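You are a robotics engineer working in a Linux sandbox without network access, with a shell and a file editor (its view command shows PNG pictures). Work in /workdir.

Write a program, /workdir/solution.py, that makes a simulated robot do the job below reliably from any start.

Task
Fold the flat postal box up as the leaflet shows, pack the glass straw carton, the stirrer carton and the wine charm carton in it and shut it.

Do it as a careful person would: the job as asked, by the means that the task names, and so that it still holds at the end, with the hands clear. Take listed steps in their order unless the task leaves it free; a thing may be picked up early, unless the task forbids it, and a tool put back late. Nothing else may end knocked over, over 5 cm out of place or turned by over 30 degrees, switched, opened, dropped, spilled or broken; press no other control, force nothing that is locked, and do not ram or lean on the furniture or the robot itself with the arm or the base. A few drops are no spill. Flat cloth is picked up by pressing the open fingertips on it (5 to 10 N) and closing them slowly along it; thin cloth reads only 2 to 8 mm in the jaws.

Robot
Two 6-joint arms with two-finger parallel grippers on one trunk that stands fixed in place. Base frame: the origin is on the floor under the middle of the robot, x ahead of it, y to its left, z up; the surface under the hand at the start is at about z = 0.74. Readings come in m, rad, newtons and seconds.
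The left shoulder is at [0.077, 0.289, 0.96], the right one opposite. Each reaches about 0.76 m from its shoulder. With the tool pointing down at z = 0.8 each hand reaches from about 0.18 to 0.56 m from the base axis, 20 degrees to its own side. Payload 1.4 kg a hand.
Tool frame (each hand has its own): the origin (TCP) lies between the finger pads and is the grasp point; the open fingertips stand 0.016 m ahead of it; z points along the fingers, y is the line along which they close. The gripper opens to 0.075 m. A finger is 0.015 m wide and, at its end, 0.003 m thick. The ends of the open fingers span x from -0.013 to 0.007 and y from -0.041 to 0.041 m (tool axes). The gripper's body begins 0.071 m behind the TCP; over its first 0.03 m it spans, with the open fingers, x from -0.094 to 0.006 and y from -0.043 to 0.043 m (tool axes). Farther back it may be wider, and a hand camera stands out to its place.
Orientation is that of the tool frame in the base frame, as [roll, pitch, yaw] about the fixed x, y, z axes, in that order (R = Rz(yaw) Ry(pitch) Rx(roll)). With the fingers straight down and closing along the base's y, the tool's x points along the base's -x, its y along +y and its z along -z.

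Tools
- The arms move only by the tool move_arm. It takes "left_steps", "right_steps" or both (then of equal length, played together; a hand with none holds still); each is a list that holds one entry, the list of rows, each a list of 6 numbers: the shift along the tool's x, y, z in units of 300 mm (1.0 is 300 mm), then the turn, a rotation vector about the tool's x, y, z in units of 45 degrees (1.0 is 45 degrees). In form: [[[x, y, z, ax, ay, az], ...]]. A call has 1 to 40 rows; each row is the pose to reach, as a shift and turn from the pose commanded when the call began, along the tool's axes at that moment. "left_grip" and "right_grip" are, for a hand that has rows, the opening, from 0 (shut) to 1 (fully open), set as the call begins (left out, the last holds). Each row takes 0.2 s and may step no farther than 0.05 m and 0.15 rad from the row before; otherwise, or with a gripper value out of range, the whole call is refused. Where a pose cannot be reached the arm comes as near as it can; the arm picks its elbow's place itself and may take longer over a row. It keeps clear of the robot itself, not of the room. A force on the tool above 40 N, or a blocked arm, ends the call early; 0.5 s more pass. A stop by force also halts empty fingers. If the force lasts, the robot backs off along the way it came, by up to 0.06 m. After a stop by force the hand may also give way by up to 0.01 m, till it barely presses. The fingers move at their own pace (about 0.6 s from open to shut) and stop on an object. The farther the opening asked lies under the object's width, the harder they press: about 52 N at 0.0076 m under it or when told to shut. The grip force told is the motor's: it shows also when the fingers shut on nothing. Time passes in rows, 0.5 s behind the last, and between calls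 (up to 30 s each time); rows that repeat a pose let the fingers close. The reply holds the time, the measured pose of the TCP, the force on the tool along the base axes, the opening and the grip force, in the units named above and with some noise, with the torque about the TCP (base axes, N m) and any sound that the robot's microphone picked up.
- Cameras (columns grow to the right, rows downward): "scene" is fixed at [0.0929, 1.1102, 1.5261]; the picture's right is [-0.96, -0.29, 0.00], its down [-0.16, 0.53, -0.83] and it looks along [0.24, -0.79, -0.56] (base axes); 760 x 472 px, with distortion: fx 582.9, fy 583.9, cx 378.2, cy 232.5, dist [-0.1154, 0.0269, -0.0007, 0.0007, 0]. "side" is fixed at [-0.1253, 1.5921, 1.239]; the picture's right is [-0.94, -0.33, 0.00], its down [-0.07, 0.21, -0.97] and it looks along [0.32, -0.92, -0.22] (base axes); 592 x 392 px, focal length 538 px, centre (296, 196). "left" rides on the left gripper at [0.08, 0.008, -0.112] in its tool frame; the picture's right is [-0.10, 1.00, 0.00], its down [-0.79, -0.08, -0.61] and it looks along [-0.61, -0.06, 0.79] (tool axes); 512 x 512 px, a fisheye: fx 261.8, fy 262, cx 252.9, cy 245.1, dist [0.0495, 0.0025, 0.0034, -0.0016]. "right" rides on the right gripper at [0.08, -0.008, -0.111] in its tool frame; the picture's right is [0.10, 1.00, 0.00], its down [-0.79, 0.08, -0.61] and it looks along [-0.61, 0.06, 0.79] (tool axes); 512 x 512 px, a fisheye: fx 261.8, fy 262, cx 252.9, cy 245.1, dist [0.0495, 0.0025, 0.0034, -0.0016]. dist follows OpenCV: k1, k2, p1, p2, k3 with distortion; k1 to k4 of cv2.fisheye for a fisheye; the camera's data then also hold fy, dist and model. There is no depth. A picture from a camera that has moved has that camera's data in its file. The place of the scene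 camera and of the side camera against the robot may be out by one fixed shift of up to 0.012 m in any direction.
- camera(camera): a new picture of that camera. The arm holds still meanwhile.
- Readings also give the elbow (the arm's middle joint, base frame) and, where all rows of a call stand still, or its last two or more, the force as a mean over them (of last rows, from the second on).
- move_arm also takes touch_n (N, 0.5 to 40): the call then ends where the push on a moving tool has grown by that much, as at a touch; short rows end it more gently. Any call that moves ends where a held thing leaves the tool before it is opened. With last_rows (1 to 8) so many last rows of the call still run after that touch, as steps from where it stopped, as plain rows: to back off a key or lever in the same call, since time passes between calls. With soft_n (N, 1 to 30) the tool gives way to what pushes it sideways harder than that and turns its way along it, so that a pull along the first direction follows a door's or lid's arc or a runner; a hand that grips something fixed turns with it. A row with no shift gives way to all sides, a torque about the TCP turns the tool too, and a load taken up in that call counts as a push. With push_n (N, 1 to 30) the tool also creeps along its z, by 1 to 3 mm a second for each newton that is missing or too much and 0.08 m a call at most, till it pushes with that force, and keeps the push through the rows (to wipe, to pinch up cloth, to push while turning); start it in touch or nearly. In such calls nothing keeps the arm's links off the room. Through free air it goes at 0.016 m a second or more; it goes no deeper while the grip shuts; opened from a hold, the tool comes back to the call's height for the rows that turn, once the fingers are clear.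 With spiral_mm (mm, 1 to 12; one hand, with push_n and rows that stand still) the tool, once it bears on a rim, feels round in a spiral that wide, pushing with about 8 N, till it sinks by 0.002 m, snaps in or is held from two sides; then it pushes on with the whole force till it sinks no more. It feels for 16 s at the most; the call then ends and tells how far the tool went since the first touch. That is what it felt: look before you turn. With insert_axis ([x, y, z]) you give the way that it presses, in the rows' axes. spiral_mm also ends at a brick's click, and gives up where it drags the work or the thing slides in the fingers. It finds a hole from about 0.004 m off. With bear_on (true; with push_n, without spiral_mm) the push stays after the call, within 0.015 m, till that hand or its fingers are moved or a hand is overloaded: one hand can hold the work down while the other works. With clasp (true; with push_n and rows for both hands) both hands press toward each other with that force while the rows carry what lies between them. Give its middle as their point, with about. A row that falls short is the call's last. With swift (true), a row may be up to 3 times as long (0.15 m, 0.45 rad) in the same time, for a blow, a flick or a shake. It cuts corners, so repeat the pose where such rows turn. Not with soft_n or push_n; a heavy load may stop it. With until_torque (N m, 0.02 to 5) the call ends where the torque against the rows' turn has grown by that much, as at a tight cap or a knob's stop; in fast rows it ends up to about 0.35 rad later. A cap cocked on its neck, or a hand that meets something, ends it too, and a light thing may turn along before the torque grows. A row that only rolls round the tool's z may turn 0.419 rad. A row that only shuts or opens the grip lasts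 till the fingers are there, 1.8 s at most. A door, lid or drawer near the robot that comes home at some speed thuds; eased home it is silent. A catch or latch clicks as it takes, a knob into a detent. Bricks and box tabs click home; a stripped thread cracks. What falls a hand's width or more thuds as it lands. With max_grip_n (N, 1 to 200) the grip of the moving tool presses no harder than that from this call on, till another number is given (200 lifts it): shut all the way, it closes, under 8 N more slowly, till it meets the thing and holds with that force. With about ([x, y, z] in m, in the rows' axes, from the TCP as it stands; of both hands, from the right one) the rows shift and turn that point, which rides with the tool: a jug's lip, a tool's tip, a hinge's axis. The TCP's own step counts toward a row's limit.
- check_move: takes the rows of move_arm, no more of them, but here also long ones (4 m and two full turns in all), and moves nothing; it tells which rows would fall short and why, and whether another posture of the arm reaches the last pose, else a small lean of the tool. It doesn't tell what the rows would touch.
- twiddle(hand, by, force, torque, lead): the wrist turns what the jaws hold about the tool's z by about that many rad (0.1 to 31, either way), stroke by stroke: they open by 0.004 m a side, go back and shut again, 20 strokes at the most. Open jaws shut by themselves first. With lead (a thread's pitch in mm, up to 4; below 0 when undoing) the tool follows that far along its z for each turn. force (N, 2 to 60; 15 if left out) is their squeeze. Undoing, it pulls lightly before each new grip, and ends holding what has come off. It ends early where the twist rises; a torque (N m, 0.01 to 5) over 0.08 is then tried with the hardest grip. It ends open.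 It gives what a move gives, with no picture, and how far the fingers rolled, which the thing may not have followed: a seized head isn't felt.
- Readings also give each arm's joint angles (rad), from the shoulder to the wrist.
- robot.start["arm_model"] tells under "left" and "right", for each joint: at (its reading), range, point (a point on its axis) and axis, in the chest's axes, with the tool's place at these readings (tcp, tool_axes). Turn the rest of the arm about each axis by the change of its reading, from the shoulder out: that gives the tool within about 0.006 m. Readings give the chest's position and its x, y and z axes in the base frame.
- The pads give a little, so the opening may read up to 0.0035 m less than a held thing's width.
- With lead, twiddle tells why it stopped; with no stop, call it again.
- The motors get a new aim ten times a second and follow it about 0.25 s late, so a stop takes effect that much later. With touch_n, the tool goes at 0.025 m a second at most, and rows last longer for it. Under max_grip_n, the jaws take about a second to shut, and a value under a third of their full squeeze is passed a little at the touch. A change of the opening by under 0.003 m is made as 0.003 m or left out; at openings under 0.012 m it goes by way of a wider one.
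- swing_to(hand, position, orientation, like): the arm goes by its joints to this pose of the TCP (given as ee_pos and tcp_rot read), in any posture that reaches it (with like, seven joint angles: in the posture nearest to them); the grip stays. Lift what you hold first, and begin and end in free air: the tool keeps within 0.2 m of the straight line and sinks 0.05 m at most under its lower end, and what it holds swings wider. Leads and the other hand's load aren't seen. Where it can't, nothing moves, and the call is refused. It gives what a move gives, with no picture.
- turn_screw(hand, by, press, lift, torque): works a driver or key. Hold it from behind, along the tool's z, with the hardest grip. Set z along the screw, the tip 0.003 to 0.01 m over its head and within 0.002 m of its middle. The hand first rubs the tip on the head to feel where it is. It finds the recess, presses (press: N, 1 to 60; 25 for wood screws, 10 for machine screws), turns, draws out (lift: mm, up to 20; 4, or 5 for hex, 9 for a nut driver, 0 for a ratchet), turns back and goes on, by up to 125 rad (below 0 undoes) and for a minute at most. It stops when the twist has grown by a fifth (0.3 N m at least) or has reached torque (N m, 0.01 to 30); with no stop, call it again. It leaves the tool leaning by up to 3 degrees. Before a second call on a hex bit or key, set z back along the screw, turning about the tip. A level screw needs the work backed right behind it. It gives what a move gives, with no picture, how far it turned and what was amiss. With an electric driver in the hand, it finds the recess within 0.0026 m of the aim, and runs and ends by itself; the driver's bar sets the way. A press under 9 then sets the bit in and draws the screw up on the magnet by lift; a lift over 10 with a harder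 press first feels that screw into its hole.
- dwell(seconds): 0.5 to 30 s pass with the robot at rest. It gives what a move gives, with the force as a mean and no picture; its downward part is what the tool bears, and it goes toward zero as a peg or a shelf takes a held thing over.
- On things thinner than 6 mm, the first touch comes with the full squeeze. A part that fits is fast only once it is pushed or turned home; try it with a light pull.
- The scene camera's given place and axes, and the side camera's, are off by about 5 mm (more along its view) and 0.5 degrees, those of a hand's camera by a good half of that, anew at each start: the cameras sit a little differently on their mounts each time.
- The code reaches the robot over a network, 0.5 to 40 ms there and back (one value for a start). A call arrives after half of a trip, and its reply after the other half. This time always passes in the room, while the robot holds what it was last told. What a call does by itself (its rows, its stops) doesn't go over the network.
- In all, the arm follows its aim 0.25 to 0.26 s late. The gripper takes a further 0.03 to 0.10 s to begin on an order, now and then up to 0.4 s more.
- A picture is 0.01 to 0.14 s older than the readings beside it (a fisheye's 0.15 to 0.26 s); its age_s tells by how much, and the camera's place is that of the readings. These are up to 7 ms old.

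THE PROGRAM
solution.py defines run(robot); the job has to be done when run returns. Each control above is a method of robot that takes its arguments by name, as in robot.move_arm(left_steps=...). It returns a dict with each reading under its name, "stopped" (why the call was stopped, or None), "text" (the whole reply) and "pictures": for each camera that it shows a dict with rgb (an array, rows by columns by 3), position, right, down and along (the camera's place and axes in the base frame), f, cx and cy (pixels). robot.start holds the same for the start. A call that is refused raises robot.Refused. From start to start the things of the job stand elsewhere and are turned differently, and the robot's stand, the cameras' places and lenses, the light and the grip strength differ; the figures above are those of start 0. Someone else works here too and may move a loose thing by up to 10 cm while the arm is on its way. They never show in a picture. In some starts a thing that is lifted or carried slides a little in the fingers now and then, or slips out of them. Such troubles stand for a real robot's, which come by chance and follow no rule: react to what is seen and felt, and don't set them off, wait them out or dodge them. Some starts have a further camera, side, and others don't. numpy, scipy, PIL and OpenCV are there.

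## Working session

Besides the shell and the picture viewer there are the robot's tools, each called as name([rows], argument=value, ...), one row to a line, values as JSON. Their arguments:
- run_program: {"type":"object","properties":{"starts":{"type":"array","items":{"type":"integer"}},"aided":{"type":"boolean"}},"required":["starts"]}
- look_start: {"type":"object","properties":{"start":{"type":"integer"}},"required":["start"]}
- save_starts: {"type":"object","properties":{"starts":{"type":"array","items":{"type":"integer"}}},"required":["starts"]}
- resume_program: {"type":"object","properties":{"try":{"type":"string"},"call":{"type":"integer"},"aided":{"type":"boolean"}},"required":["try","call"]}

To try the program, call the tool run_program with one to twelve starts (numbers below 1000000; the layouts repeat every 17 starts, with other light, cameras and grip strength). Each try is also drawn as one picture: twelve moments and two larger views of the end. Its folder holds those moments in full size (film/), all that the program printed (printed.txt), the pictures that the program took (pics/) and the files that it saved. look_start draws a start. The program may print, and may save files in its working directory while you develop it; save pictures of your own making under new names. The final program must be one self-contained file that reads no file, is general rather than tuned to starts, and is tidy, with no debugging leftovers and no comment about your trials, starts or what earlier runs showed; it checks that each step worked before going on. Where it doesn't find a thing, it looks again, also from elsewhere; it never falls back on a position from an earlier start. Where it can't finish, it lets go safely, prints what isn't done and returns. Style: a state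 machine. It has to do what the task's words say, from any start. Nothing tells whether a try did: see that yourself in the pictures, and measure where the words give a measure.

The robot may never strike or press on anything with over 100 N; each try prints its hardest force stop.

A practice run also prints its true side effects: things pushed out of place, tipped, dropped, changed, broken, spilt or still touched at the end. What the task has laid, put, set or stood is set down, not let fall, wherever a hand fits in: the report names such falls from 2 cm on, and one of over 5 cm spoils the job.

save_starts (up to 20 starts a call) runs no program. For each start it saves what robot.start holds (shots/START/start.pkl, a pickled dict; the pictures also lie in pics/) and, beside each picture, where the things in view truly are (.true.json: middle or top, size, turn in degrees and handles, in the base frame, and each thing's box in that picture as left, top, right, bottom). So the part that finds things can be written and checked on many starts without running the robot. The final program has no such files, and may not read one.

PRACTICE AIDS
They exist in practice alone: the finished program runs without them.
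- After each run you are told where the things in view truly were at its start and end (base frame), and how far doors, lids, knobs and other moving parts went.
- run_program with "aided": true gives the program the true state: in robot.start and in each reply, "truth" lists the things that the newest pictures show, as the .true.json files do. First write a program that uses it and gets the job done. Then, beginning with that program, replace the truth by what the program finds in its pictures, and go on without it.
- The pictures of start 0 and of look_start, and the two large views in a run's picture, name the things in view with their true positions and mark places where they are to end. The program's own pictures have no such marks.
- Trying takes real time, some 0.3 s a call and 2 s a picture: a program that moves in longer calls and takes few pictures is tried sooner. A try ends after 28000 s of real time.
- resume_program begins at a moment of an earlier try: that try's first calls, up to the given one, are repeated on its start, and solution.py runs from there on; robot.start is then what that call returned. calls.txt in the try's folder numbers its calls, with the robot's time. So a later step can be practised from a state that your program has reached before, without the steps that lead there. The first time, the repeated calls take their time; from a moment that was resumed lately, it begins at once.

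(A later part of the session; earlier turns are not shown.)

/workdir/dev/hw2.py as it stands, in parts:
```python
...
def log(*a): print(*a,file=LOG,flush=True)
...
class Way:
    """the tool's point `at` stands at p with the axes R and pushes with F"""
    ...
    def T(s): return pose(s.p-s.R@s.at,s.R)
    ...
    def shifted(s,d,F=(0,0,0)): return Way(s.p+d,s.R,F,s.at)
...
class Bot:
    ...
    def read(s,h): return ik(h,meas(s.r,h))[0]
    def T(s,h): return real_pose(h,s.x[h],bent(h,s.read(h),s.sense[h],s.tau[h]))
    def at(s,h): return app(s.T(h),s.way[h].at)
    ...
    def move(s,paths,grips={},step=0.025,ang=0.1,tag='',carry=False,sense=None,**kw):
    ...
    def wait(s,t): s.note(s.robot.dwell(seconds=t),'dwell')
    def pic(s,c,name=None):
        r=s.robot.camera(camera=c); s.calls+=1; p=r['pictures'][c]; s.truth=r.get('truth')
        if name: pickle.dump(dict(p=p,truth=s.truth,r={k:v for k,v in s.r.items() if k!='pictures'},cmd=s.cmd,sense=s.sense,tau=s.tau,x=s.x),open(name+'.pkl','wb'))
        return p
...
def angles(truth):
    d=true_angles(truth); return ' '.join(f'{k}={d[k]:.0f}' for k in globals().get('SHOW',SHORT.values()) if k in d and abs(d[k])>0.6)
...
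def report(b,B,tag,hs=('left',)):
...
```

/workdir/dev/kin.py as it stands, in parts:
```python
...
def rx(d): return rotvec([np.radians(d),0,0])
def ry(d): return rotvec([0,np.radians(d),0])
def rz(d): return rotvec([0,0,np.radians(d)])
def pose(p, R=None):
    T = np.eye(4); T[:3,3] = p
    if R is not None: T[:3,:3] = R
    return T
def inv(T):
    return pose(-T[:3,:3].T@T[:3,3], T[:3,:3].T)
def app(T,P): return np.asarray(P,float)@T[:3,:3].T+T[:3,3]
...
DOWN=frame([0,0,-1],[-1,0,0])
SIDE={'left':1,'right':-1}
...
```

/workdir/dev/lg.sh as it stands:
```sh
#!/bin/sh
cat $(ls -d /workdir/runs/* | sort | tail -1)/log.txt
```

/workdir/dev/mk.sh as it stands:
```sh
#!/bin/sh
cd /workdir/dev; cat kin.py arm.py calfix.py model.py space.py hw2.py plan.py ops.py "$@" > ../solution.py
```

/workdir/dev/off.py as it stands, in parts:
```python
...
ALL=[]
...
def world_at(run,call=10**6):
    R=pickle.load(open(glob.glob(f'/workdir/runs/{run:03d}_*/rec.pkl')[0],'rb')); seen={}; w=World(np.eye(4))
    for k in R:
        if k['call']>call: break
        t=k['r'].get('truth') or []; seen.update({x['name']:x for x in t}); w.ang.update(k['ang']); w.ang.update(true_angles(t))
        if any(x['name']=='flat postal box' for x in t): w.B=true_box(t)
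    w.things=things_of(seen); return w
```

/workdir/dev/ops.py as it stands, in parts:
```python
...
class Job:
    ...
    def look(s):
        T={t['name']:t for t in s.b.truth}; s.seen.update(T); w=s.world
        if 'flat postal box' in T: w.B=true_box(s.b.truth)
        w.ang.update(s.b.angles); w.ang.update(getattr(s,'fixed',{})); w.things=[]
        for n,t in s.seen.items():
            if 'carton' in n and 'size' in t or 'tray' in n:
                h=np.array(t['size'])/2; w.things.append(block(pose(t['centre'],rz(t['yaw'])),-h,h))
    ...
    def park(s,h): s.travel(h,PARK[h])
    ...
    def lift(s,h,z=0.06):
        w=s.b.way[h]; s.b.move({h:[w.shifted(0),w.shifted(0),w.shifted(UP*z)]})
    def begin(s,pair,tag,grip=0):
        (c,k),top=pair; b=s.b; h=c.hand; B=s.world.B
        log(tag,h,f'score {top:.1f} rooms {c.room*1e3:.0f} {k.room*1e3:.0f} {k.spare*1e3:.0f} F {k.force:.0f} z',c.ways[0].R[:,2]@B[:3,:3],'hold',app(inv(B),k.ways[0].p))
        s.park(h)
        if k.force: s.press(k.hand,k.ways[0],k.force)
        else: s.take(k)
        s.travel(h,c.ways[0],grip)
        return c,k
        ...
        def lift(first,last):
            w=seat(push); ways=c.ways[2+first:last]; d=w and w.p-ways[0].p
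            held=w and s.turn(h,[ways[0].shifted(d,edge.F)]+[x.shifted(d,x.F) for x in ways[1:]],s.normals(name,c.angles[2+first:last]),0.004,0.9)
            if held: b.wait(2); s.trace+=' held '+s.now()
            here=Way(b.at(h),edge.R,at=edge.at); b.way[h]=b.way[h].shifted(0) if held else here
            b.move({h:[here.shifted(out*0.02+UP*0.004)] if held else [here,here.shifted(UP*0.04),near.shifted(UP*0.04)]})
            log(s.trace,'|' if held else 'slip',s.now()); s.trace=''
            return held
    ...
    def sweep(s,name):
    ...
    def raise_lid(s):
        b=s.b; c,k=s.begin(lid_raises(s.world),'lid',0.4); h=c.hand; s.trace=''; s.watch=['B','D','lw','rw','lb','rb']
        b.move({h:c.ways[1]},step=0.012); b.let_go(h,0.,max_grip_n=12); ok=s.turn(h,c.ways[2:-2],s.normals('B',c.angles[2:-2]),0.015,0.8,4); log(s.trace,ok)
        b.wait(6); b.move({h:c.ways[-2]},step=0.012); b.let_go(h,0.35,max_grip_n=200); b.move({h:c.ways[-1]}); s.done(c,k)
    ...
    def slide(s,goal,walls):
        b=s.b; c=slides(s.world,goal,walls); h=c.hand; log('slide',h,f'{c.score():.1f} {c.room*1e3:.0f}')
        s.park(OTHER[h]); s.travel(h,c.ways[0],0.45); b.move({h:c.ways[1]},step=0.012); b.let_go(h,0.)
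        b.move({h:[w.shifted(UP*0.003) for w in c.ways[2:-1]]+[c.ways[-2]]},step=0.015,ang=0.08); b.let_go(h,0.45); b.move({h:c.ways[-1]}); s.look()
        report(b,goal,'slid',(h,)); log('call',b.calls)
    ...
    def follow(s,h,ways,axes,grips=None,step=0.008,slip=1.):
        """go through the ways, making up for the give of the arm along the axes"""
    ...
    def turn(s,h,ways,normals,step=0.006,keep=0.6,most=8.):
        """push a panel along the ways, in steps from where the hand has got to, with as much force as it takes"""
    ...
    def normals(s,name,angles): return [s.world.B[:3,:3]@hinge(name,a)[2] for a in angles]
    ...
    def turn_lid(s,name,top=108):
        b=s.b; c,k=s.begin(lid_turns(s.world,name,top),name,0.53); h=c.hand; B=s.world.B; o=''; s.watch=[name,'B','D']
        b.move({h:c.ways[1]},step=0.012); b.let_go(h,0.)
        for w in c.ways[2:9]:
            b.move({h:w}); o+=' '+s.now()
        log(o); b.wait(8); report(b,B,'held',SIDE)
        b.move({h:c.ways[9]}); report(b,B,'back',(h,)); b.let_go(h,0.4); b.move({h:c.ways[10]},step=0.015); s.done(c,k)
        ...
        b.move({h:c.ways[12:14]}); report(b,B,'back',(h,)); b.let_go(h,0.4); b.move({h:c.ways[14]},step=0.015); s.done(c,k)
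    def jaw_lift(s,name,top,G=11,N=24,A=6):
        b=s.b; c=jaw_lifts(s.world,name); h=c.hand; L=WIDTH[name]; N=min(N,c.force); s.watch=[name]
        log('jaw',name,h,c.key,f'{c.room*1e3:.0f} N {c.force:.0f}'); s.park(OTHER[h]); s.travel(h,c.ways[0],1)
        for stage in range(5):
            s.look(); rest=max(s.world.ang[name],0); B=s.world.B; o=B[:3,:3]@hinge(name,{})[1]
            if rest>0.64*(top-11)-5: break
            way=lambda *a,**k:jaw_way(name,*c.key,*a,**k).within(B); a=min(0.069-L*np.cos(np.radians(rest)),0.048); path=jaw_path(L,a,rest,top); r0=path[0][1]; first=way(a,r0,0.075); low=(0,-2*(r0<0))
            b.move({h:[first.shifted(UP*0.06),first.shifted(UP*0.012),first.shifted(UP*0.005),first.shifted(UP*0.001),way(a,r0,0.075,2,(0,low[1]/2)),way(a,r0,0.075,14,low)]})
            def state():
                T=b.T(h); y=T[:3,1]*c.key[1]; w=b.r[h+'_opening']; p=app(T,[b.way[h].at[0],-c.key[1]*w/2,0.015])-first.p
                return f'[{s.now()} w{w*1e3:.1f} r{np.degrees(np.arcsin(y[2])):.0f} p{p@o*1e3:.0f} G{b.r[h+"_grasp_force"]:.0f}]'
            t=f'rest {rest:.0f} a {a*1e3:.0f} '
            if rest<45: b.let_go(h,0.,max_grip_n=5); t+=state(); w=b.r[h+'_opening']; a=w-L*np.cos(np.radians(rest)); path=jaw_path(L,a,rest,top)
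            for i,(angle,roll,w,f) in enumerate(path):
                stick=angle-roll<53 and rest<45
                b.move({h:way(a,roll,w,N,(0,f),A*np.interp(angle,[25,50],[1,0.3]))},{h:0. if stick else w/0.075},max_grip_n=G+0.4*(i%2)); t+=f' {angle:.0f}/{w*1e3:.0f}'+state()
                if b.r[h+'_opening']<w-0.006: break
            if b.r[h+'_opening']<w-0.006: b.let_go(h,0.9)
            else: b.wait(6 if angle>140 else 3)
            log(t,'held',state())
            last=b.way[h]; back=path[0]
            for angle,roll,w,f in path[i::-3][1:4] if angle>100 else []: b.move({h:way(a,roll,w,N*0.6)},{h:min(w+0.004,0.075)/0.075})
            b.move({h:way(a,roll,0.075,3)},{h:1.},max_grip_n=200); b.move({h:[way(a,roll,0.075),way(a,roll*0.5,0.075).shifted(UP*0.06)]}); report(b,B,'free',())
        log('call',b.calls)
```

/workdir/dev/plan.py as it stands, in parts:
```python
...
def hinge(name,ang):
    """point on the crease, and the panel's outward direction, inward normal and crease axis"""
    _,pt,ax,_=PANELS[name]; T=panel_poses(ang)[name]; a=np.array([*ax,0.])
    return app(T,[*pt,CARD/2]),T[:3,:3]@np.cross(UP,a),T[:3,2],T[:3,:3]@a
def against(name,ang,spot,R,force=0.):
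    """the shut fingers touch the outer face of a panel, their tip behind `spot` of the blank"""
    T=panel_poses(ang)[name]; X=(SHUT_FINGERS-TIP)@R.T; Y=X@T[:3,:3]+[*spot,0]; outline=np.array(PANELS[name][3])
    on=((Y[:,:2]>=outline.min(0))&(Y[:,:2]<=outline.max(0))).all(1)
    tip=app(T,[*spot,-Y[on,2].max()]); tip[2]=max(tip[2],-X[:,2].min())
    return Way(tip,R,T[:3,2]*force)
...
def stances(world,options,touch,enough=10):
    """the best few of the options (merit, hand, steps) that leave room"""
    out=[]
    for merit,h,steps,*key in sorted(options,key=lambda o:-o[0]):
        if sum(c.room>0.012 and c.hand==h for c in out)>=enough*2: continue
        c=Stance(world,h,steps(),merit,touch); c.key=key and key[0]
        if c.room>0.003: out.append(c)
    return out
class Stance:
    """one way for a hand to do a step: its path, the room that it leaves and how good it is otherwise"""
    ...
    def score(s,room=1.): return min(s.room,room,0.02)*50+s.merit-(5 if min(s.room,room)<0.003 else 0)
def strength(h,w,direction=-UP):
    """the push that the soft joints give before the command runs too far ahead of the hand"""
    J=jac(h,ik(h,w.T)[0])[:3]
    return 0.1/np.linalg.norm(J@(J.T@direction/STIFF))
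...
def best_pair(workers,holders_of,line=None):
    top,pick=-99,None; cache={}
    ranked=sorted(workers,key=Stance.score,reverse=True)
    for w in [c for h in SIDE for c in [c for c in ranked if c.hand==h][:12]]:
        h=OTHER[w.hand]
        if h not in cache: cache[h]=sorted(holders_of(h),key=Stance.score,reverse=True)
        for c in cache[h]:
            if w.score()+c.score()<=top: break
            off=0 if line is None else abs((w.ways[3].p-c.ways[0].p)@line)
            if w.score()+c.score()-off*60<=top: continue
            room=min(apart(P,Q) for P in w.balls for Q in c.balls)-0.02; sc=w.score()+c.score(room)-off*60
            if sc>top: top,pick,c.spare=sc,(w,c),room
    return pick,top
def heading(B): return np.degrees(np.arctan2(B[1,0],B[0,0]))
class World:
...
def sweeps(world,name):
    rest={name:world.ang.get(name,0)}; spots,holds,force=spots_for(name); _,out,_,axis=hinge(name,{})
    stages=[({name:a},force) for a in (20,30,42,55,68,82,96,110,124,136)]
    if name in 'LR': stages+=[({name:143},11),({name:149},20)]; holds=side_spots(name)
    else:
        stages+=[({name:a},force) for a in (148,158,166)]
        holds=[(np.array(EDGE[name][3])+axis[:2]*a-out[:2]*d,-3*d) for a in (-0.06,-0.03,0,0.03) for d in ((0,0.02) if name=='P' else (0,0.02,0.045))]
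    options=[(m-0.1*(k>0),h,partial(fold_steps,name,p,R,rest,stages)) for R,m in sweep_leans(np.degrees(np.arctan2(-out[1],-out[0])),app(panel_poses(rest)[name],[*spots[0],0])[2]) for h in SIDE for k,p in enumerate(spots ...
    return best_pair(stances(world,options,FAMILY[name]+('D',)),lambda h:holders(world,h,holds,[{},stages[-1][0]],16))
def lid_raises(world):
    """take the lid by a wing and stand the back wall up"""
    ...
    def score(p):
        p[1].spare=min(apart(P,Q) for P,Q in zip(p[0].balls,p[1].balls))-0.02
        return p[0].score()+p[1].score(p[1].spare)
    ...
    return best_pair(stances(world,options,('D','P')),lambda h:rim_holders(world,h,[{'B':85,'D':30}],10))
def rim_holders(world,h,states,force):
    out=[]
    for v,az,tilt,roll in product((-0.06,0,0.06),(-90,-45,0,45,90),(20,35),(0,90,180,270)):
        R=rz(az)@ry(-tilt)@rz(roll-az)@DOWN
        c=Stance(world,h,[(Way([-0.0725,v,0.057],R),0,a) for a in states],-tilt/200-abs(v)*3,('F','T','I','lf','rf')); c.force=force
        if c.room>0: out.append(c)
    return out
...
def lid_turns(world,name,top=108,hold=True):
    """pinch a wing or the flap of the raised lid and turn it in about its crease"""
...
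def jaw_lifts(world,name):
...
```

```bash
cd /workdir/dev; python3 - <<'E'
import re
p=open('plan.py').read()
p=p.replace("""        stages+=[({name:a},force) for a in (148,158,166)]
""","""        stages=stages[:-1] if name=='P' else stages+[({name:a},force) for a in (148,158,166)]
""")
p+='''
TUCKS=((55,9,0),(66,11,0),(78,13,0),(87,16,0),(88,26,0),(88,36,0),(88,45,0),(88,49,0.25),(88,52,0.5),(88,55,0.75),(88,59,1),(88,65,1),(88,71,1),(88,75,1),(88,79,0.95))
def tucks(world):
    """a fingertip on the flap swings the lid over, bends the flap in and lowers it behind the front wall"""
    rest={k:world.ang[k] for k in 'BDP'}
    def steps(v,side,roll,back,front):
        def way(ang,t,f=0):
            R=ry(back-(back+front)*t)@rx(side)@rz(roll)@DOWN; w=against('P',ang,(0.299,v),R)
            return w.shifted(0,hinge('P',ang)[2]*1.5*(1-f)-hinge('D',ang)[1]*8*f)
        first=way(rest,0); out=-hinge('P',rest)[2]
        yield first.shifted(out*0.02+UP*0.04),0,{}
        yield first.shifted(out*0.015),0,{}
        yield first,0,{}
        for b,d,f in TUCKS:
            if b+d<rest['B']+rest['D']+5: continue
            ang={'B':b,'D':max(d,rest['D']),'P':rest['P']+(107-rest['P'])*f}; yield way(ang,min((b+d-41)/100,1),min(f*4,1)),0,ang
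    options=[(-abs(side)/150-abs(v)*3,h,partial(steps,v,side,roll,back,front)) for h in SIDE for v in (0,-0.03,0.03) for side in (0,-20,20) for roll in (0,90,180,270) for back in (0,15) for front in (25,40)]
    workers=stances(world,options,('P',))
    for c in workers: c.ways.insert(3,c.ways[-1])
    pair=best_pair(workers,lambda h:rim_holders(world,h,[{'B':88,'D':65,'P':107}],20,(-0.08,-0.05,-0.03,0.03,0.05,0.08)),world.B[:3,1]*0.3)
    for c in workers: del c.ways[3]
    return pair
'''
p=p.replace("def rim_holders(world,h,states,force):","def rim_holders(world,h,states,force,vs=(-0.06,0,0.06)):").replace("for v,az,tilt,roll in product((-0.06,0,0.06),(-90","for v,az,tilt,roll in product(vs,(-90")
open('plan.py','w').write(p)
o=open('ops.py').read()
o=o.replace("def jaw_lift(s,name,top,G=11,N=24,A=6):","def jaw_lift(s,name,top=56,G=11,N=24,A=6):").replace("if rest>0.64*(top-11)-5: break","if rest>16: break")
o=o.replace("if b.r[h+'_opening']<w-0.006: break","if b.r[h+'_opening']<w-0.012 or roll>15: break").replace("if b.r[h+'_opening']<w-0.006: b.let_go","if b.r[h+'_opening']<w-0.012: b.let_go")
o+='''    def tuck(s):
        b=s.b; c,k=s.begin(tucks(s.world),'tuck'); h=c.hand; B=s.world.B; s.trace=''; s.watch=['B','D','P']
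        b.move({h:c.ways[1:3]},step=0.008); ok=s.turn(h,c.ways[2:-8],s.normals('D',c.angles[2:-8]),0.016,0.5,3); log(s.trace,ok,'call',b.calls); s.trace=''; report(b,B,' ',(h,))
        if not ok: return
        s.follow(h,c.ways[-8:],[[(B[:3,0],0.03),(UP,0.015),(B[:3,1],0.008)]]*8,step=0.006); log(s.trace,'call',b.calls); report(b,B,'in',SIDE); b.pic('scene','a')
        w=c.ways[-1]; b.move({h:[Way(b.at(h),w.R),w.shifted(-B[:3,0]*0.02+UP*0.01),w.shifted(-B[:3,0]*0.03+UP*0.06)]},step=0.006); report(b,B,'off',(h,)); b.wait(3); report(b,B,'off',(h,))
        s.lift(k.hand); s.park(k.hand); top=Way(app(B,[-0.05,0,0.057]),w.R)
        b.move({h:[top.shifted(UP*0.07),top.shifted(UP*0.04)]}); b.move({h:[top.shifted(UP*0.02,-UP*5),top.shifted(0,-UP*8),top.shifted(0,-UP*14)]},step=0.005); report(b,B,'pressed',(h,)); b.wait(5); b.pic('scene','b')
        s.lift(h,0.1); report(b,B,'lifted',(h,)); b.wait(20); report(b,B,'free',(h,)); b.pic('scene','c')
'''
open('ops.py','w').write(o)
E
cat > t16.py <<'E'
from off import *
import time
w=world_at(74,491); w.ang['rf']=90; print(w.ang, w.B[:2,3], heading(w.B))
def show(tag,f):
    t=time.time(); r=f(); print(tag,f'{r[1]:.1f}' if isinstance(r,tuple) else f'{r.score():.1f}',f'{time.time()-t:.1f}s',flush=True); ALL.clear(); return r
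show('lw',lambda:sweeps(w,'lw')); show('rw',lambda:sweeps(w,'rw')); w.ang.update(lw=100,rw=100)
show('jawP',lambda:jaw_lifts(w,'P')); w.ang['P']=18; show('P',lambda:sweeps(w,'P'))
w.ang.update(B=42,P=73)
for p in ((0.41,0.19,85),(0.42,0.12,56),(0.43,0.12,130),(0.42,0.1,10)):
    w.B=pose([*p[:2],TABLE],rz(p[2])); r=show(str(p),lambda:tucks(w))
    if r[0]: c,k=r[0]; print(c.hand,c.room,k.room,k.spare,app(inv(w.B),c.ways[-1].p),app(inv(w.B),k.ways[0].p))
E
python3 t16.py
```

```text
{'F': 89.6, 'T': 80.4, 'rf': 90, 'I': 98.8, 'R': 89.7, 'lf': 89.6, 'B': -0.2, 'L': 90.4, 'rb': 95.5, 'lb': 92.2, 'D': 0.1, 'lw': 18.4, 'rw': 24.6, 'P': 0.4} [0.521  0.1339] 162.3180237387797
lw 2.1 3.1s
rw 2.2 0.7s
jawP 3.4 0.0s
P -99.0 0.5s
(0.41, 0.19, 85) -1.3 2.2s
left 0.00630971340596853 0.004617276857111465 0.008594411751908858 [-0.0674 -0.      0.0605] [-0.0725  0.08    0.057 ]
(0.42, 0.12, 56) -1.1 2.1s
left 0.007632906476986903 0.011834442883546702 0.009218511481064017 [-0.0757 -0.      0.0602] [-0.0725 -0.08    0.057 ]
(0.43, 0.12, 130) -99.0 0.8s
(0.42, 0.1, 10) -99.0 0.6s
```

```bash
cd /workdir/dev; cat > e1.py <<'E'
START='0'; RESUME=(74,491); SHOW=('T','lb','rb','B','D','lw','rw','P')
def experiment(b):
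    j=Job(b); j.look(); w=j.world; w.ang['rf']=90; j.park('left'); j.park('right')
    j.sweep('rw'); j.sweep('lw'); j.slide(pose([0.41,0.19,TABLE],rz(85)),'LR'); j.raise_lid(); j.turn_lid('P',122)
E
./mk.sh e1.py; cat > t17.py <<'E'
from off import *
w=world_at(74,491); w.ang['rf']=90; w.ang.update(lw=100,rw=100)
w.B=pose([0.41,0.19,TABLE],rz(85)); print(lid_raises(w)[1]); w.ang.update(B=42); print(lid_turns(w,'P',122)[1]); ALL.clear()
w.ang.update(B=42,P=73)
for p in ((0.41,0.19,85),(0.42,0.12,56),(0.43,0.12,130),(0.42,0.1,10),(0.45,0.0,0),(0.45,0.1,90),(0.4,0.1,170)):
    w.B=pose([*p[:2],TABLE],rz(p[2])); r=tucks(w); print(p,r[1],workers())
E
python3 t17.py
```

```text
0.6869745586952718
1.4552148463298438
(0.41, 0.19, 85) -1.308650486846001 l9/T17:b1 l8/T17:b2 l8/T17:b2 l7/ik0:J4 r-248/ik0:Jreach r-248/ik0:Jreach r-256/ik0:Jreach r-256/ik0:Jreach
(0.42, 0.12, 56) -1.145762435430787 l8/T17:b2 l8/T17:b2 l7/I17:b3 l7/I17:b3 r-255/ik0:Jreach r-255/ik0:Jreach r-255/ik0:Jreach r-255/ik0:Jreach
(0.43, 0.12, 130) -99 l-39/ik10:J4 l-39/ik12:J4 l-40/ik10:J4 l-41/ik11:J4 r-42/ik0:Jreach r-42/ik0:Jreach r-65/ik0:Jreach r-65/ik0:Jreach
(0.42, 0.1, 10) -99 l-70/ik0:J6 l-70/ik0:J6 l-75/ik0:Jreach l-75/ik0:Jreach r-170/ik0:Jreach r-170/ik0:Jreach r-179/ik0:Jreach r-179/ik0:Jreach
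(0.45, 0.0, 0) -99 l-130/ik0:Jreach l-130/ik0:Jreach l-139/ik0:Jreach l-139/ik0:Jreach r-130/ik0:Jreach r-130/ik0:Jreach r-139/ik0:Jreach r-139/ik0:Jreach
(0.45, 0.1, 90) -7.272893468638555 l7/I17:b3 l7/I17:b3 l7/I17:b3 l7/I17:b3 r-169/ik0:Jreach r-169/ik0:Jreach r-181/ik0:Jreach r-181/ik0:Jreach
(0.4, 0.1, 170) -99 l-27/ik11:J4 l-27/ik11:J4 l-28/ik11:J4 l-28/ik11:J4 r-23/ik17:Jreach r-23/ik17:Jreach r-25/ik17:J6 r-25/ik17:J6
```

resume_program(try="074_start0", call=491, aided=true)

```text
start 0: the program ran to its end; ended at 1211 s after 112 calls; force stops 0; side effects: none; picture: runs/075_start0/film.png
truly, at the start (base frame, m): flat postal box middle [0.393, 0.166, 0.741], turned -92.0 degrees; glass straw carton middle [0.25, -0.158, 0.753], turned 71.0 degrees; flat postal box inside top [0.395, 0.166, 0.743], turned -92.0 degrees; stirrer carton middle [0.319, -0.185, 0.753], turned 68.0 degrees; wine charm carton middle [0.387, -0.213, 0.754], turned 65.0 degrees; white order tray middle [0.319, -0.185, 0.746], turned 68.0 degrees; flat postal box front wall middle [0.29, 0.169, 0.741], turned to -0.0 degrees (shut 90.0, open 0.0); flat postal box wall top middle [0.26, 0.17, 0.741], turned to -0.0 degrees (shut 90.0, open 0.0); flat postal box right front ear middle [0.287, 0.041, 0.741], turned to -0.0 degrees (shut 90.0, open 0.0); flat postal box inner wall middle [0.231, 0.171, 0.741], turned to 0.0 degrees (shut 90.0, open 0.0); flat postal box right side middle [0.39, 0.038, 0.741], turned to 0.0 degrees (shut 90.0, open 0.0); flat postal box left front ear middle [0.295, 0.297, 0.741], turned to -0.0 degrees (shut 90.0, open 0.0); flat postal box back wall middle [0.497, 0.162, 0.741], turned to -0.0 degrees (shut 90.0,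 open 0.0); flat postal box left side middle [0.397, 0.294, 0.741], turned to 0.0 degrees (shut 90.0, open 0.0); flat postal box right back ear middle [0.492, 0.035, 0.741], turned to 0.0 degrees (shut 90.0, open 0.0); flat postal box left back ear middle [0.5, 0.29, 0.741], turned to 0.0 degrees (shut 90.0, open 0.0)
truly, at the end (base frame, m): flat postal box middle [0.412, 0.192, 0.741], turned -6.0 degrees; glass straw carton middle [0.25, -0.158, 0.753], turned 71.0 degrees; flat postal box inside top [0.412, 0.194, 0.743], turned -6.0 degrees; stirrer carton middle [0.319, -0.185, 0.753], turned 68.0 degrees; wine charm carton middle [0.387, -0.213, 0.754], turned 65.0 degrees; flat postal box lid flap middle [0.434, 0.415, 0.884], turned to 70.2 degrees (shut 90.0, open 0.0); flat postal box left lid wing middle [0.335, 0.365, 0.836], turned to 100.2 degrees (shut 90.0, open 0.0); flat postal box lid middle [0.429, 0.366, 0.819], turned to 0.2 degrees (shut 90.0, open 0.0); flat postal box left back ear middle [0.347, 0.271, 0.768], turned to 92.1 degrees (shut 90.0, open 0.0); flat postal box right lid wing middle [0.521, 0.347, 0.836], turned to 99.4 degrees (shut 90.0, open 0.0); white order tray middle [0.319, -0.185, 0.746], turned 68.0 degrees; flat postal box back wall middle [0.421, 0.289, 0.758], turned to 38.1 degrees (shut 90.0, open 0.0); flat postal box left side middle [0.311, 0.202, 0.768], turned to 90.4 degrees (shut 90.0, open 0.0); flat postal box right back ear middle [0.491, 0.255, 0.768], turned to 95.4 degrees (shut 90.0, open 0.0); flat postal box wall top middle [0.405, 0.119, 0.795], turned to 79.9 degrees (shut 90.0, open 0.0); flat postal box left front ear middle [0.333, 0.126, 0.768], turned to 89.6 degrees (shut 90.0, open 0.0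)
truly, parts that move: flat postal box front wall turns from 90 (shut) to 0 (open) degrees: -0 at the start, -0 to 90.1 on the way, 89.6 at the end; flat postal box wall top turns from 90 (shut) to 0 (open) degrees: -0 at the start, -0 to 80.5 on the way, 79.9 at the end; flat postal box right front ear turns from 90 (shut) to 0 (open) degrees: -0 at the start, -0 to -0 on the way, -0 at the end; flat postal box inner wall turns from 90 (shut) to 0 (open) degrees: 0 at the start, 0 to 99.2 on the way, 99.2 at the end; flat postal box right side turns from 90 (shut) to 0 (open) degrees: 0 at the start, 0 to 89.8 on the way, 89.7 at the end; flat postal box left front ear turns from 90 (shut) to 0 (open) degrees: -0 at the start, -0 to 89.7 on the way, 89.6 at the end; flat postal box back wall turns from 90 (shut) to 0 (open) degrees: -0 at the start, -0.4 to 86.3 on the way, 38.1 at the end; flat postal box left side turns from 90 (shut) to 0 (open) degrees: 0 at the start, 0 to 90.5 on the way, 90.4 at the end
```

```bash
cd /workdir/dev; ./lg.sh | cut -c1-700
```

```text
(sync left 0.7s)
(sync right 0.8s)
rw left score 2.2 rooms 34 26 30 F 16 z [ 0.      0.5299 -0.848 ] hold [0.248 0.02  0.001]
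 25(-2,4;0.0) 40(3,5;0.0) 52(4,5;-0.5) 59(1,5;-1.1) 64(-2,5;-1.2) 70(-2,5;-1.0) 77(-2,5;-0.7) 86(0,5;-0.5) 96(-0,5;-0.5) 108(1,5;-0.5) 120(2,6;-0.7) 130(0,6;-1.0) 140(1,6;-1.1) 152(0,7;-1.5) 165(-0,6;-1.6) 167(-0,6;-1.5) True

-> lb=92 rb=96 lw=18 rw=99 call 522
lw right score 2.1 rooms 23 29 29 F 16 z [ 0.265  -0.4589 -0.848 ] hold [ 0.158 -0.02   0.001]
 16(-0,4;0.0) 22(-1,3;0.0) 35(3,3;0.1) 43(0,3;-0.2) 51(-0,3;-0.3) 60(0,3;-0.2) 70(2,3;-0.3) 80(-0,2;-0.5) 91(0,4;-0.5) 102(1,4;-0.5) 110(-0,4;-0.7) 120(-0,4;-0.7) 129(-2,3;-0.5) 141(0,3;0.1) 153(0,3;-0.1) 165(0,2;-0.2) 169(0,2;-0.3) True

-> lb=92 rb=95 lw=100 rw=99 call 549
slide left 0.8 23
slid t=1106 | l (22 100 83) e(1 -1 -0) F(-1 -0 -2) g34 | box 1 1 1 1 0 T=80 lb=92 rb=95 lw=100
call 556
lid left score 0.7 rooms 10 11 19 F 12 z [-0.4226 -0.148  -0.8941] hold [-0.03   0.05   0.001]
 0/-0/100/99/92/95(-2,1;0.0) 5/2/100/99/92/95(-3,0;0.0) 10/3/100/99/92/95(-3,1;0.4) 16/4/100/99/92/95(-2,1;0.8) 23/4/100/99/92/95(-0,1;1.1) 29/4/100/99/92/95(0,1;1.1) 37/4/100/99/92/95(0,2;1.1) 44/4/100/99/92/95(0,2;1.0) 51/4/100/99/92/95(2,3;1.0) 61/3/100/99/92/95(3,3;0.8) 68/3/100/99/92/95(2,4;0.3) 76/3/100/98/92/95(2,4;-0.0) 83/3/100/98/92/95(1,4;-0.3) 86/2/100/98/92/95(1,4;-0.4) True
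-> T=80 lb=92 rb=95 B=38 lw=100 rw=99 call 583
P left score 1.5 rooms 15 40 68 F 10 z [-0.6037 -0.6428 -0.4716] hold [-0.0725  0.      0.057 ]
 -0/38/-0 16/38/2 36/38/3 58/38/3 78/38/3 99/37/3 119/37/3
held t=1196 | l (202 -0 135) e(-0 -0 2) F(-0 0 0) g2 | r (-71 -0 59) e(1 -0 2) F(-0 0 -10) g0 | box 1 -1 1 -1 0 T=80 B=37 D=3 lw=100 rw=99 P=119
back t=1199 | l (221 0 151) e(-0 0 -1) F(-0 1 1) g2 | box 1 -1 1 -1 0 T=80 lb=92 lw=100 rw=99 P=72
-> T=80 lb=92 rb=95 B=38 lw=100 rw=99 P=70 call 603
calls 603
```

```bash
cd /workdir/dev; python3 - <<'E'
p=open('plan.py').read()
p=p.replace("(88,75,1),(88,79,0.95))","(88,75,1),(88,78,0.95))")
p=p.replace("""for side in (0,-20,20) for roll in (0,90,180,270) for back in (0,15) for front in (25,40)]
    workers=stances(world,options,('P',))""","""for side in (0,-15,15,-30,30) for roll in (0,90,180,270) for back in (0,15) for front in ((12,22) if roll==0 else (25,) if roll%180 else ())]
    workers=stances(world,options,('P','T','I'),40)""")
p=p.replace("(-90,-45,0,45,90),(20,35),(0,90,180,270)):\n        R=rz(az)@ry(-tilt)@rz(roll-az)@DOWN\n        c=Stance(world,h,[(Way([-0.0725,v,0.057]","(-90,-45,0,45,90),(20,35,48),range(0,360,45)):\n        R=rz(az)@ry(-tilt)@rz(roll-az)@DOWN\n        c=Stance(world,h,[(Way([-0.0725,v,0.057]")
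p=p.replace("for c in [c for c in ranked if c.hand==h][:12]]","for c in [c for c in ranked if c.hand==h][:40]]")
open('plan.py','w').write(p)
E
cat > t17.py <<'E'
from off import *
w=world_at(75,603); w.ang['rf']=90; B0=w.B
for p in ((0.412,0.192,84),(0.42,0.12,56),(0.4,0.1,70)):
    w.B=pose([*p[:2],TABLE],rz(p[2])); r=tucks(w); print(p,r[1]); ALL.clear()
    if r[0]: c,k=r[0]; R=w.B[:3,:3]; print(c.hand,c.room,k.room,k.spare,app(inv(w.B),c.ways[-1].p),app(inv(w.B),k.ways[0].p),'\n',(R.T@c.ways[-1].R).T[[0,2]].ravel(),(R.T@k.ways[0].R).T[[0,2]].ravel(),strength(k.hand,k.ways[0]))
E
python3 t17.py
```

```text
(0.412, 0.192, 84) -0.5232911561158424
left 0.00447636699708638 0.019057809880596764 0.021409693143525848 [-0.0844  0.03    0.0627] [-0.0725 -0.03    0.057 ] 
 [-0.9781 -0.     -0.2079  0.1801 -0.5    -0.8471] [-0.4731  0.7071 -0.5255  0.7431  0.     -0.6691] 14.237271405968514
(0.42, 0.12, 56) -0.24586339941293744
left 0.0072189078570365 0.01986382415470475 0.026360584738615713 [-0.0805  0.03    0.0628] [-0.0725 -0.03    0.057 ] 
 [-0.9781  0.     -0.2079  0.2008 -0.2588 -0.9448] [-0.1654  0.8346  0.5255  0.5255  0.5255 -0.6691] 18.30098428197525
(0.4, 0.1, 70) -0.13826443136107136
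left 0.007218907857036559 0.017815803515742 0.019236148608400044 [-0.0805  0.      0.0628] [-0.0725 -0.05    0.057 ] 
 [-0.9781 -0.     -0.2079  0.2008 -0.2588 -0.9448] [-0.1654  0.8346  0.5255  0.5255  0.5255 -0.6691] 19.11011013836009
```

```bash
cd /workdir/dev; sed -i 's/((12,22) if roll==0 else (25,) if roll%180 else ())/((12,22) if roll==180 else (22,30) if roll%180==90 else (25,) if roll in (135,225) else ())/; s/for roll in (0,90,180,270) for back/for roll in (90,135,180,225,270) for back/' plan.py; python3 t17.py
```

```text
(0.412, 0.192, 84) -0.37109250477426226
left 0.010248070406444088 0.008130079498070666 0.018899484970828124 [-0.0675  0.      0.0631] [-0.0725  0.05    0.057 ] 
 [ 0.6409  0.7071  0.2988  0.4226  0.     -0.9063] [-0.7071 -0.7071 -0.      0.5255 -0.5255 -0.6691] 13.141014936781321
(0.42, 0.12, 56) -0.28249853629080657
left 0.012312855074204633 0.01675768638549693 0.011837174199979244 [-0.0681  0.      0.0631] [-0.0725 -0.05    0.057 ] 
 [ 0.7903  0.6124 -0.0216  0.366  -0.5    -0.7849] [ 0.4731  0.4731  0.7431  0.5255  0.5255 -0.6691] 17.092651398851693
(0.4, 0.1, 70) 0.03559139143194101
left 0.010634146575180982 0.01987768125345783 0.024118036299682687 [-0.068   0.      0.0631] [-0.0725 -0.05    0.057 ] 
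 [ 0.9272 -0.      0.3746  0.3244 -0.5    -0.803 ] [ 0.4731  0.4731  0.7431  0.5255  0.5255 -0.6691] 18.5211903554064
```

```bash
cd /workdir/dev; cat > e1.py <<'E'
START='0'; RESUME=(75,603); SHOW=('T','L','R','lb','rb','B','D','lw','rw','P')
def experiment(b):
    j=Job(b); j.look(); w=j.world; w.ang['rf']=90; j.park('left'); j.park('right')
    j.slide(pose([0.40,0.10,TABLE],rz(70)),'LR'); j.tuck()
E
./mk.sh e1.py
```

```text
(no output)
```

resume_program(try="075_start0", call=603, aided=true)

```text
start 0: the program ran to its end; ended at 1266 s after 28 calls; force stops 0; side effects: postal box roll is still touched; postal box lid is still touched; postal box flap is still touched; picture: runs/076_start0/film.png
truly, at the start (base frame, m): flat postal box middle [0.393, 0.166, 0.741], turned -92.0 degrees; glass straw carton middle [0.25, -0.158, 0.753], turned 71.0 degrees; flat postal box inside top [0.395, 0.166, 0.743], turned -92.0 degrees; stirrer carton middle [0.319, -0.185, 0.753], turned 68.0 degrees; wine charm carton middle [0.387, -0.213, 0.754], turned 65.0 degrees; white order tray middle [0.319, -0.185, 0.746], turned 68.0 degrees; flat postal box front wall middle [0.29, 0.169, 0.741], turned to -0.0 degrees (shut 90.0, open 0.0); flat postal box wall top middle [0.26, 0.17, 0.741], turned to -0.0 degrees (shut 90.0, open 0.0); flat postal box right front ear middle [0.287, 0.041, 0.741], turned to -0.0 degrees (shut 90.0, open 0.0); flat postal box inner wall middle [0.231, 0.171, 0.741], turned to 0.0 degrees (shut 90.0, open 0.0); flat postal box right side middle [0.39, 0.038, 0.741], turned to 0.0 degrees (shut 90.0, open 0.0); flat postal box left front ear middle [0.295, 0.297, 0.741], turned to -0.0 degrees (shut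 90.0, open 0.0); flat postal box back wall middle [0.497, 0.162, 0.741], turned to -0.0 degrees (shut 90.0, open 0.0); flat postal box left side middle [0.397, 0.294, 0.741], turned to 0.0 degrees (shut 90.0, open 0.0); flat postal box right back ear middle [0.492, 0.035, 0.741], turned to 0.0 degrees (shut 90.0, open 0.0); flat postal box left back ear middle [0.5, 0.29, 0.741], turned to 0.0 degrees (shut 90.0, open 0.0)
truly, at the end (base frame, m): flat postal box middle [0.399, 0.1, 0.741], turned -20.0 degrees; glass straw carton middle [0.25, -0.158, 0.753], turned 71.0 degrees; flat postal box inside top [0.399, 0.102, 0.743], turned -20.0 degrees; stirrer carton middle [0.319, -0.185, 0.753], turned 68.0 degrees; wine charm carton middle [0.387, -0.213, 0.754], turned 65.0 degrees; flat postal box lid flap middle [0.417, 0.15, 0.944], turned to 70.5 degrees (shut 90.0, open 0.0); flat postal box right front ear middle [0.442, 0.007, 0.768], turned to 90.0 degrees (shut 90.0, open 0.0); flat postal box wall top middle [0.374, 0.031, 0.795], turned to 79.9 degrees (shut 90.0, open 0.0); flat postal box inner wall middle [0.376, 0.035, 0.769], turned to 99.2 degrees (shut 90.0, open 0.0); flat postal box front wall middle [0.373, 0.028, 0.768], turned to 90.5 degrees (shut 90.0, open 0.0); flat postal box lid middle [0.425, 0.173, 0.866], turned to 6.5 degrees (shut 90.0, open 0.0); flat postal box right side middle [0.495, 0.066, 0.768], turned to 89.7 degrees (shut 90.0, open 0.0); flat postal box left lid wing middle [0.33, 0.185, 0.868], turned to 100.2 degrees (shut 90.0, open 0.0); flat postal box right lid wing middle [0.506, 0.122, 0.868], turned to 99.3 degrees (shut 90.0, open 0.0); flat postal box right back ear middle [0.491, 0.142, 0.768], turned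 to 95.4 degrees (shut 90.0, open 0.0); flat postal box back wall middle [0.425, 0.174, 0.768], turned to 85.9 degrees (shut 90.0, open 0.0)
truly, parts that move: flat postal box front wall turns from 90 (shut) to 0 (open) degrees: -0 at the start, -0 to 90.5 on the way, 90.5 at the end; flat postal box wall top turns from 90 (shut) to 0 (open) degrees: -0 at the start, -0 to 80.1 on the way, 79.9 at the end; flat postal box right front ear turns from 90 (shut) to 0 (open) degrees: -0 at the start, -0 to 90 on the way, 90 at the end; flat postal box inner wall turns from 90 (shut) to 0 (open) degrees: 0 at the start, 0 to 99.2 on the way, 99.2 at the end; flat postal box right side turns from 90 (shut) to 0 (open) degrees: 0 at the start, 0 to 89.7 on the way, 89.7 at the end; flat postal box left front ear turns from 90 (shut) to 0 (open) degrees: -0 at the start, -0 to -0 on the way, -0 at the end; flat postal box back wall turns from 90 (shut) to 0 (open) degrees: -0 at the start, -0.2 to 86.3 on the way, 85.9 at the end; flat postal box left side turns from 90 (shut) to 0 (open) degrees: 0 at the start, 0 to 90.5 on the way, 90.5 at the end
```

```bash
cd /workdir/dev; ./lg.sh | cut -c1-1200
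```

```text
(sync left 0.7s)
(sync right 0.7s)
slide left 1.0 24
slid t=1227 | l (-1 101 88) e(-1 -0 0) F(0 -0 -1) g34 | box -1 1 1 0 0 T=80 L=90 R=90 lb=92 rb=95 B=38 lw=100
call 614
tuck left score 0.1 rooms 11 20 24 F 20 z [-0.2241 -0.5    -0.8365] hold [-0.0725 -0.05    0.057 ]
 38/0/78(3,7;0.0) 38/1/74(3,8;0.0) 38/2/72(1,10;-0.4) 38/2/71(-1,10;-0.6) 38/3/70(0,11;-0.4) 67/3/70(-2,13;-0.5) 71/4/70(4,13;-0.2) 75/5/70(-2,14;-0.7) 79/5/70(-0,15;-0.4) 82/6/70(1,15;-0.3) 86/6/70(-2,16;-0.4) False call 631
  t=1266 | l (82 12 198) e(2 6 -6) F(-0 -0 -0) g0 | box 1 0 1 -0 0 T=80 R=90 rb=95 B=86 D=6 lw=100 rw=99 P=70
calls 631
```

```bash
cd /workdir/dev; python3 - <<'E'
o=open('ops.py').read()
o=o.replace("""ok=s.turn(h,c.ways[2:-8],s.normals('D',c.angles[2:-8]),0.016,0.5,3); log(s.trace,ok,'call',b.calls); s.trace=''; report(b,B,' ',(h,))
        if not ok: return
""","""b.pic('side'); s.follow(h,c.ways[3:-8],[[(B[:3,0],0.012),(UP,0.012),(B[:3,1],0.012)]]*20,step=0.01); log(s.trace,'call',b.calls); s.trace=''; report(b,B,' ',(h,))
""")
o=o.replace("""[[(B[:3,0],0.03),(UP,0.015),(B[:3,1],0.008)]]*8""","""[[(B[:3,0],0.03),(UP,0.015),(B[:3,1],0.012)]]*8""")
open('ops.py','w').write(o)
E
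cat > e1.py <<'E'
START='0'; RESUME=(76,614); SHOW=('T','L','R','lb','rb','B','D','lw','rw','P')
def experiment(b):
    j=Job(b); j.look(); w=j.world; w.ang['rf']=90; j.tuck()
E
./mk.sh e1.py
```

```text
(no output)
```

resume_program(try="076_start0", call=614, aided=true)

```text
start 0: the program ran to its end; ended at 1352 s after 67 calls; force stops 0; side effects: none; picture: runs/077_start0/film.png
truly, at the start (base frame, m): flat postal box middle [0.393, 0.166, 0.741], turned -92.0 degrees; glass straw carton middle [0.25, -0.158, 0.753], turned 71.0 degrees; flat postal box inside top [0.395, 0.166, 0.743], turned -92.0 degrees; stirrer carton middle [0.319, -0.185, 0.753], turned 68.0 degrees; wine charm carton middle [0.387, -0.213, 0.754], turned 65.0 degrees; white order tray middle [0.319, -0.185, 0.746], turned 68.0 degrees; flat postal box front wall middle [0.29, 0.169, 0.741], turned to -0.0 degrees (shut 90.0, open 0.0); flat postal box wall top middle [0.26, 0.17, 0.741], turned to -0.0 degrees (shut 90.0, open 0.0); flat postal box right front ear middle [0.287, 0.041, 0.741], turned to -0.0 degrees (shut 90.0, open 0.0); flat postal box inner wall middle [0.231, 0.171, 0.741], turned to 0.0 degrees (shut 90.0, open 0.0); flat postal box right side middle [0.39, 0.038, 0.741], turned to 0.0 degrees (shut 90.0, open 0.0); flat postal box left front ear middle [0.295, 0.297, 0.741], turned to -0.0 degrees (shut 90.0, open 0.0); flat postal box back wall middle [0.497, 0.162, 0.741], turned to -0.0 degrees (shut 90.0, open 0.0); flat postal box left side middle [0.397, 0.294, 0.741], turned to 0.0 degrees (shut 90.0, open 0.0); flat postal box right back ear middle [0.492, 0.035, 0.741], turned to 0.0 degrees (shut 90.0, open 0.0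); flat postal box left back ear middle [0.5, 0.29, 0.741], turned to 0.0 degrees (shut 90.0, open 0.0)
truly, at the end (base frame, m): flat postal box middle [0.401, 0.099, 0.741], turned -19.0 degrees; glass straw carton middle [0.25, -0.158, 0.753], turned 71.0 degrees; flat postal box inside top [0.401, 0.101, 0.743], turned -19.0 degrees; stirrer carton middle [0.319, -0.185, 0.753], turned 68.0 degrees; wine charm carton middle [0.387, -0.213, 0.754], turned 65.0 degrees; flat postal box wall top middle [0.377, 0.03, 0.795], turned to 79.8 degrees (shut 90.0, open 0.0); flat postal box inner wall middle [0.378, 0.034, 0.77], turned to 99.3 degrees (shut 90.0, open 0.0); flat postal box front wall middle [0.376, 0.027, 0.768], turned to 89.6 degrees (shut 90.0, open 0.0); flat postal box left side middle [0.305, 0.132, 0.768], turned to 90.4 degrees (shut 90.0, open 0.0); flat postal box right side middle [0.497, 0.066, 0.768], turned to 89.6 degrees (shut 90.0, open 0.0); flat postal box left back ear middle [0.356, 0.191, 0.768], turned to 92.0 degrees (shut 90.0, open 0.0); flat postal box right back ear middle [0.492, 0.142, 0.768], turned to 95.3 degrees (shut 90.0, open 0.0); flat postal box back wall middle [0.433, 0.193, 0.757], turned to 34.5 degrees (shut 90.0, open 0.0); white order tray middle [0.319, -0.185, 0.746], turned 68.0 degrees; flat postal box lid middle [0.459, 0.27, 0.811], turned to -0.9 degrees (shut 90.0, open 0.0); flat postal box left lid wing middle [0.368, 0.292, 0.83], turned to 100.1 degrees (shut 90.0, open 0.0)
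truly, parts that move: flat postal box front wall turns from 90 (shut) to 0 (open) degrees: -0 at the start, -0 to 90.5 on the way, 89.6 at the end; flat postal box wall top turns from 90 (shut) to 0 (open) degrees: -0 at the start, -0 to 80 on the way, 79.8 at the end; flat postal box right front ear turns from 90 (shut) to 0 (open) degrees: -0 at the start, -0 to -0 on the way, -0 at the end; flat postal box inner wall turns from 90 (shut) to 0 (open) degrees: 0 at the start, 0 to 99.3 on the way, 99.3 at the end; flat postal box right side turns from 90 (shut) to 0 (open) degrees: 0 at the start, 0 to 89.7 on the way, 89.6 at the end; flat postal box left front ear turns from 90 (shut) to 0 (open) degrees: -0 at the start, -0 to 90 on the way, 89.6 at the end; flat postal box back wall turns from 90 (shut) to 0 (open) degrees: -0 at the start, -0 to 90.5 on the way, 34.5 at the end; flat postal box left side turns from 90 (shut) to 0 (open) degrees: 0 at the start, 0 to 90.5 on the way, 90.4 at the end
```

```bash
cd /workdir/dev; ./lg.sh | cut -c1-1200
```

```text
tuck left score 0.1 rooms 11 20 24 F 20 z [-0.2241 -0.5    -0.8365] hold [-0.0725 -0.05    0.057 ]
(sync left 0.7s)
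(sync right 0.8s)
 38/3/76(-4,-5;0) .38/3/74(-1,-4;3) 71/4/73(1,0;3) 82/6/77(3,-1;3) 90/8/79(1,-0;1) 34/-1/79(0,-1;-0) 34/-1/79(2,1;-0) 34/-1/79(2,1;-1) call 631
  t=1272 | l (-42 -1 153) e(4 4 -6) F(-0 1 1) g0 | box 1 0 1 -0 0 T=80 L=90 R=90 lb=92 rb=95 B=34 D=-1
 34/-1/79(27,-19;0) .34/-1/79(11,-6;-19) .34/-1/79(3,-4;-27) .34/-1/79(1,-4;-29) .34/-1/79(1,-4;-29) 34/-1/79(2,-2;-30) .34/-1/79(2,-2;-30) .34/-1/79(1,-2;-30) 34/-1/79(3,-1;-30) .34/-1/79(4,-2;-30) .34/-1/79(4,-2;-30) .34/-1/79(4,-2;-30) .34/-1/79(4,-2;-30) 34/-1/79(6,1;-30) .34/-1/79(5,-1;-30) .34/-1/79(5,-0;-30) .34/-1/79(5,-0;-30) .34/-1/79(5,-0;-30) 34/-1/79(8,5;-30) .34/-1/79(9,-0;-30) .34/-1/79(9,-0;-30) .34/-1/79(9,-0;-30) .34/-1/79(9,-0;-30) 34/-1/79(11,3;-30) .34/-1/79(11,2;-30) .34/-1/79(11,0;-30) .34/-1/79(11,0;-30) .34/-1/79(11,0;-30) 34/-1/79(12,1;-30) .34/-1/79(11,0;-30) .34/-1/79(12,0;-30) .34/-1/79(12,0;-30) .34/-1/79(12,0;-30) 34/-1/79(15,-0;-30) .34/-1/79(15,-0;-30) .34/-1/79(15,-0;-30) .34/-1/79(15,-0;-30) .34/-1/79(15,-0;-30) call 669
in t=1302 | l (-53 6 63) e(45 18 -7) F(0 -0 0) g0 | r (-72 -50 61) e(1 0 4) F(0 -0 -21) g0 | box 1 0 1 -0 0 T=80 L=90 R=90 lb=92 rb=95 B=34 D=-1
off t=1308 | l (-99 1 120) e(-1 1 -3) F(0 0 -0) g0 | box 1 0 1 -0 0 T=80 L=90 R=90 lb=92 rb=95 B=34 rw=99
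off t=1312 | l (-99 1 120) e(-1 1 -3) F(0 0 -0) g0 | box 1 0 1 -0 0 T=80 L=90 R=90 lb=92 rb=95 B=34 rw=99
pressed t=1323 | l (-49 16 50) e(1 16 -7) F(1 -3 -14) g0 | box 2 1 1 1 0 T=80 L=90 R=90 lb=92 rb=95 B=34 D=-1 lw=100
lifted t=1332 | l (-49 -0 155) e(1 -0 -2) F(-0 0 0) g0 | box 1 -2 1 1 0 T=80 L=90 R=90 lb=92 rb=95 B=34 lw=100
free t=1352 | l (-50 -1 157) e(0 -1 -0) F(-0 1 1) g0 | box 1 -2 1 1 0 T=80 L=90 R=90 lb=92 rb=95 B=34 D=-1
calls 681
```

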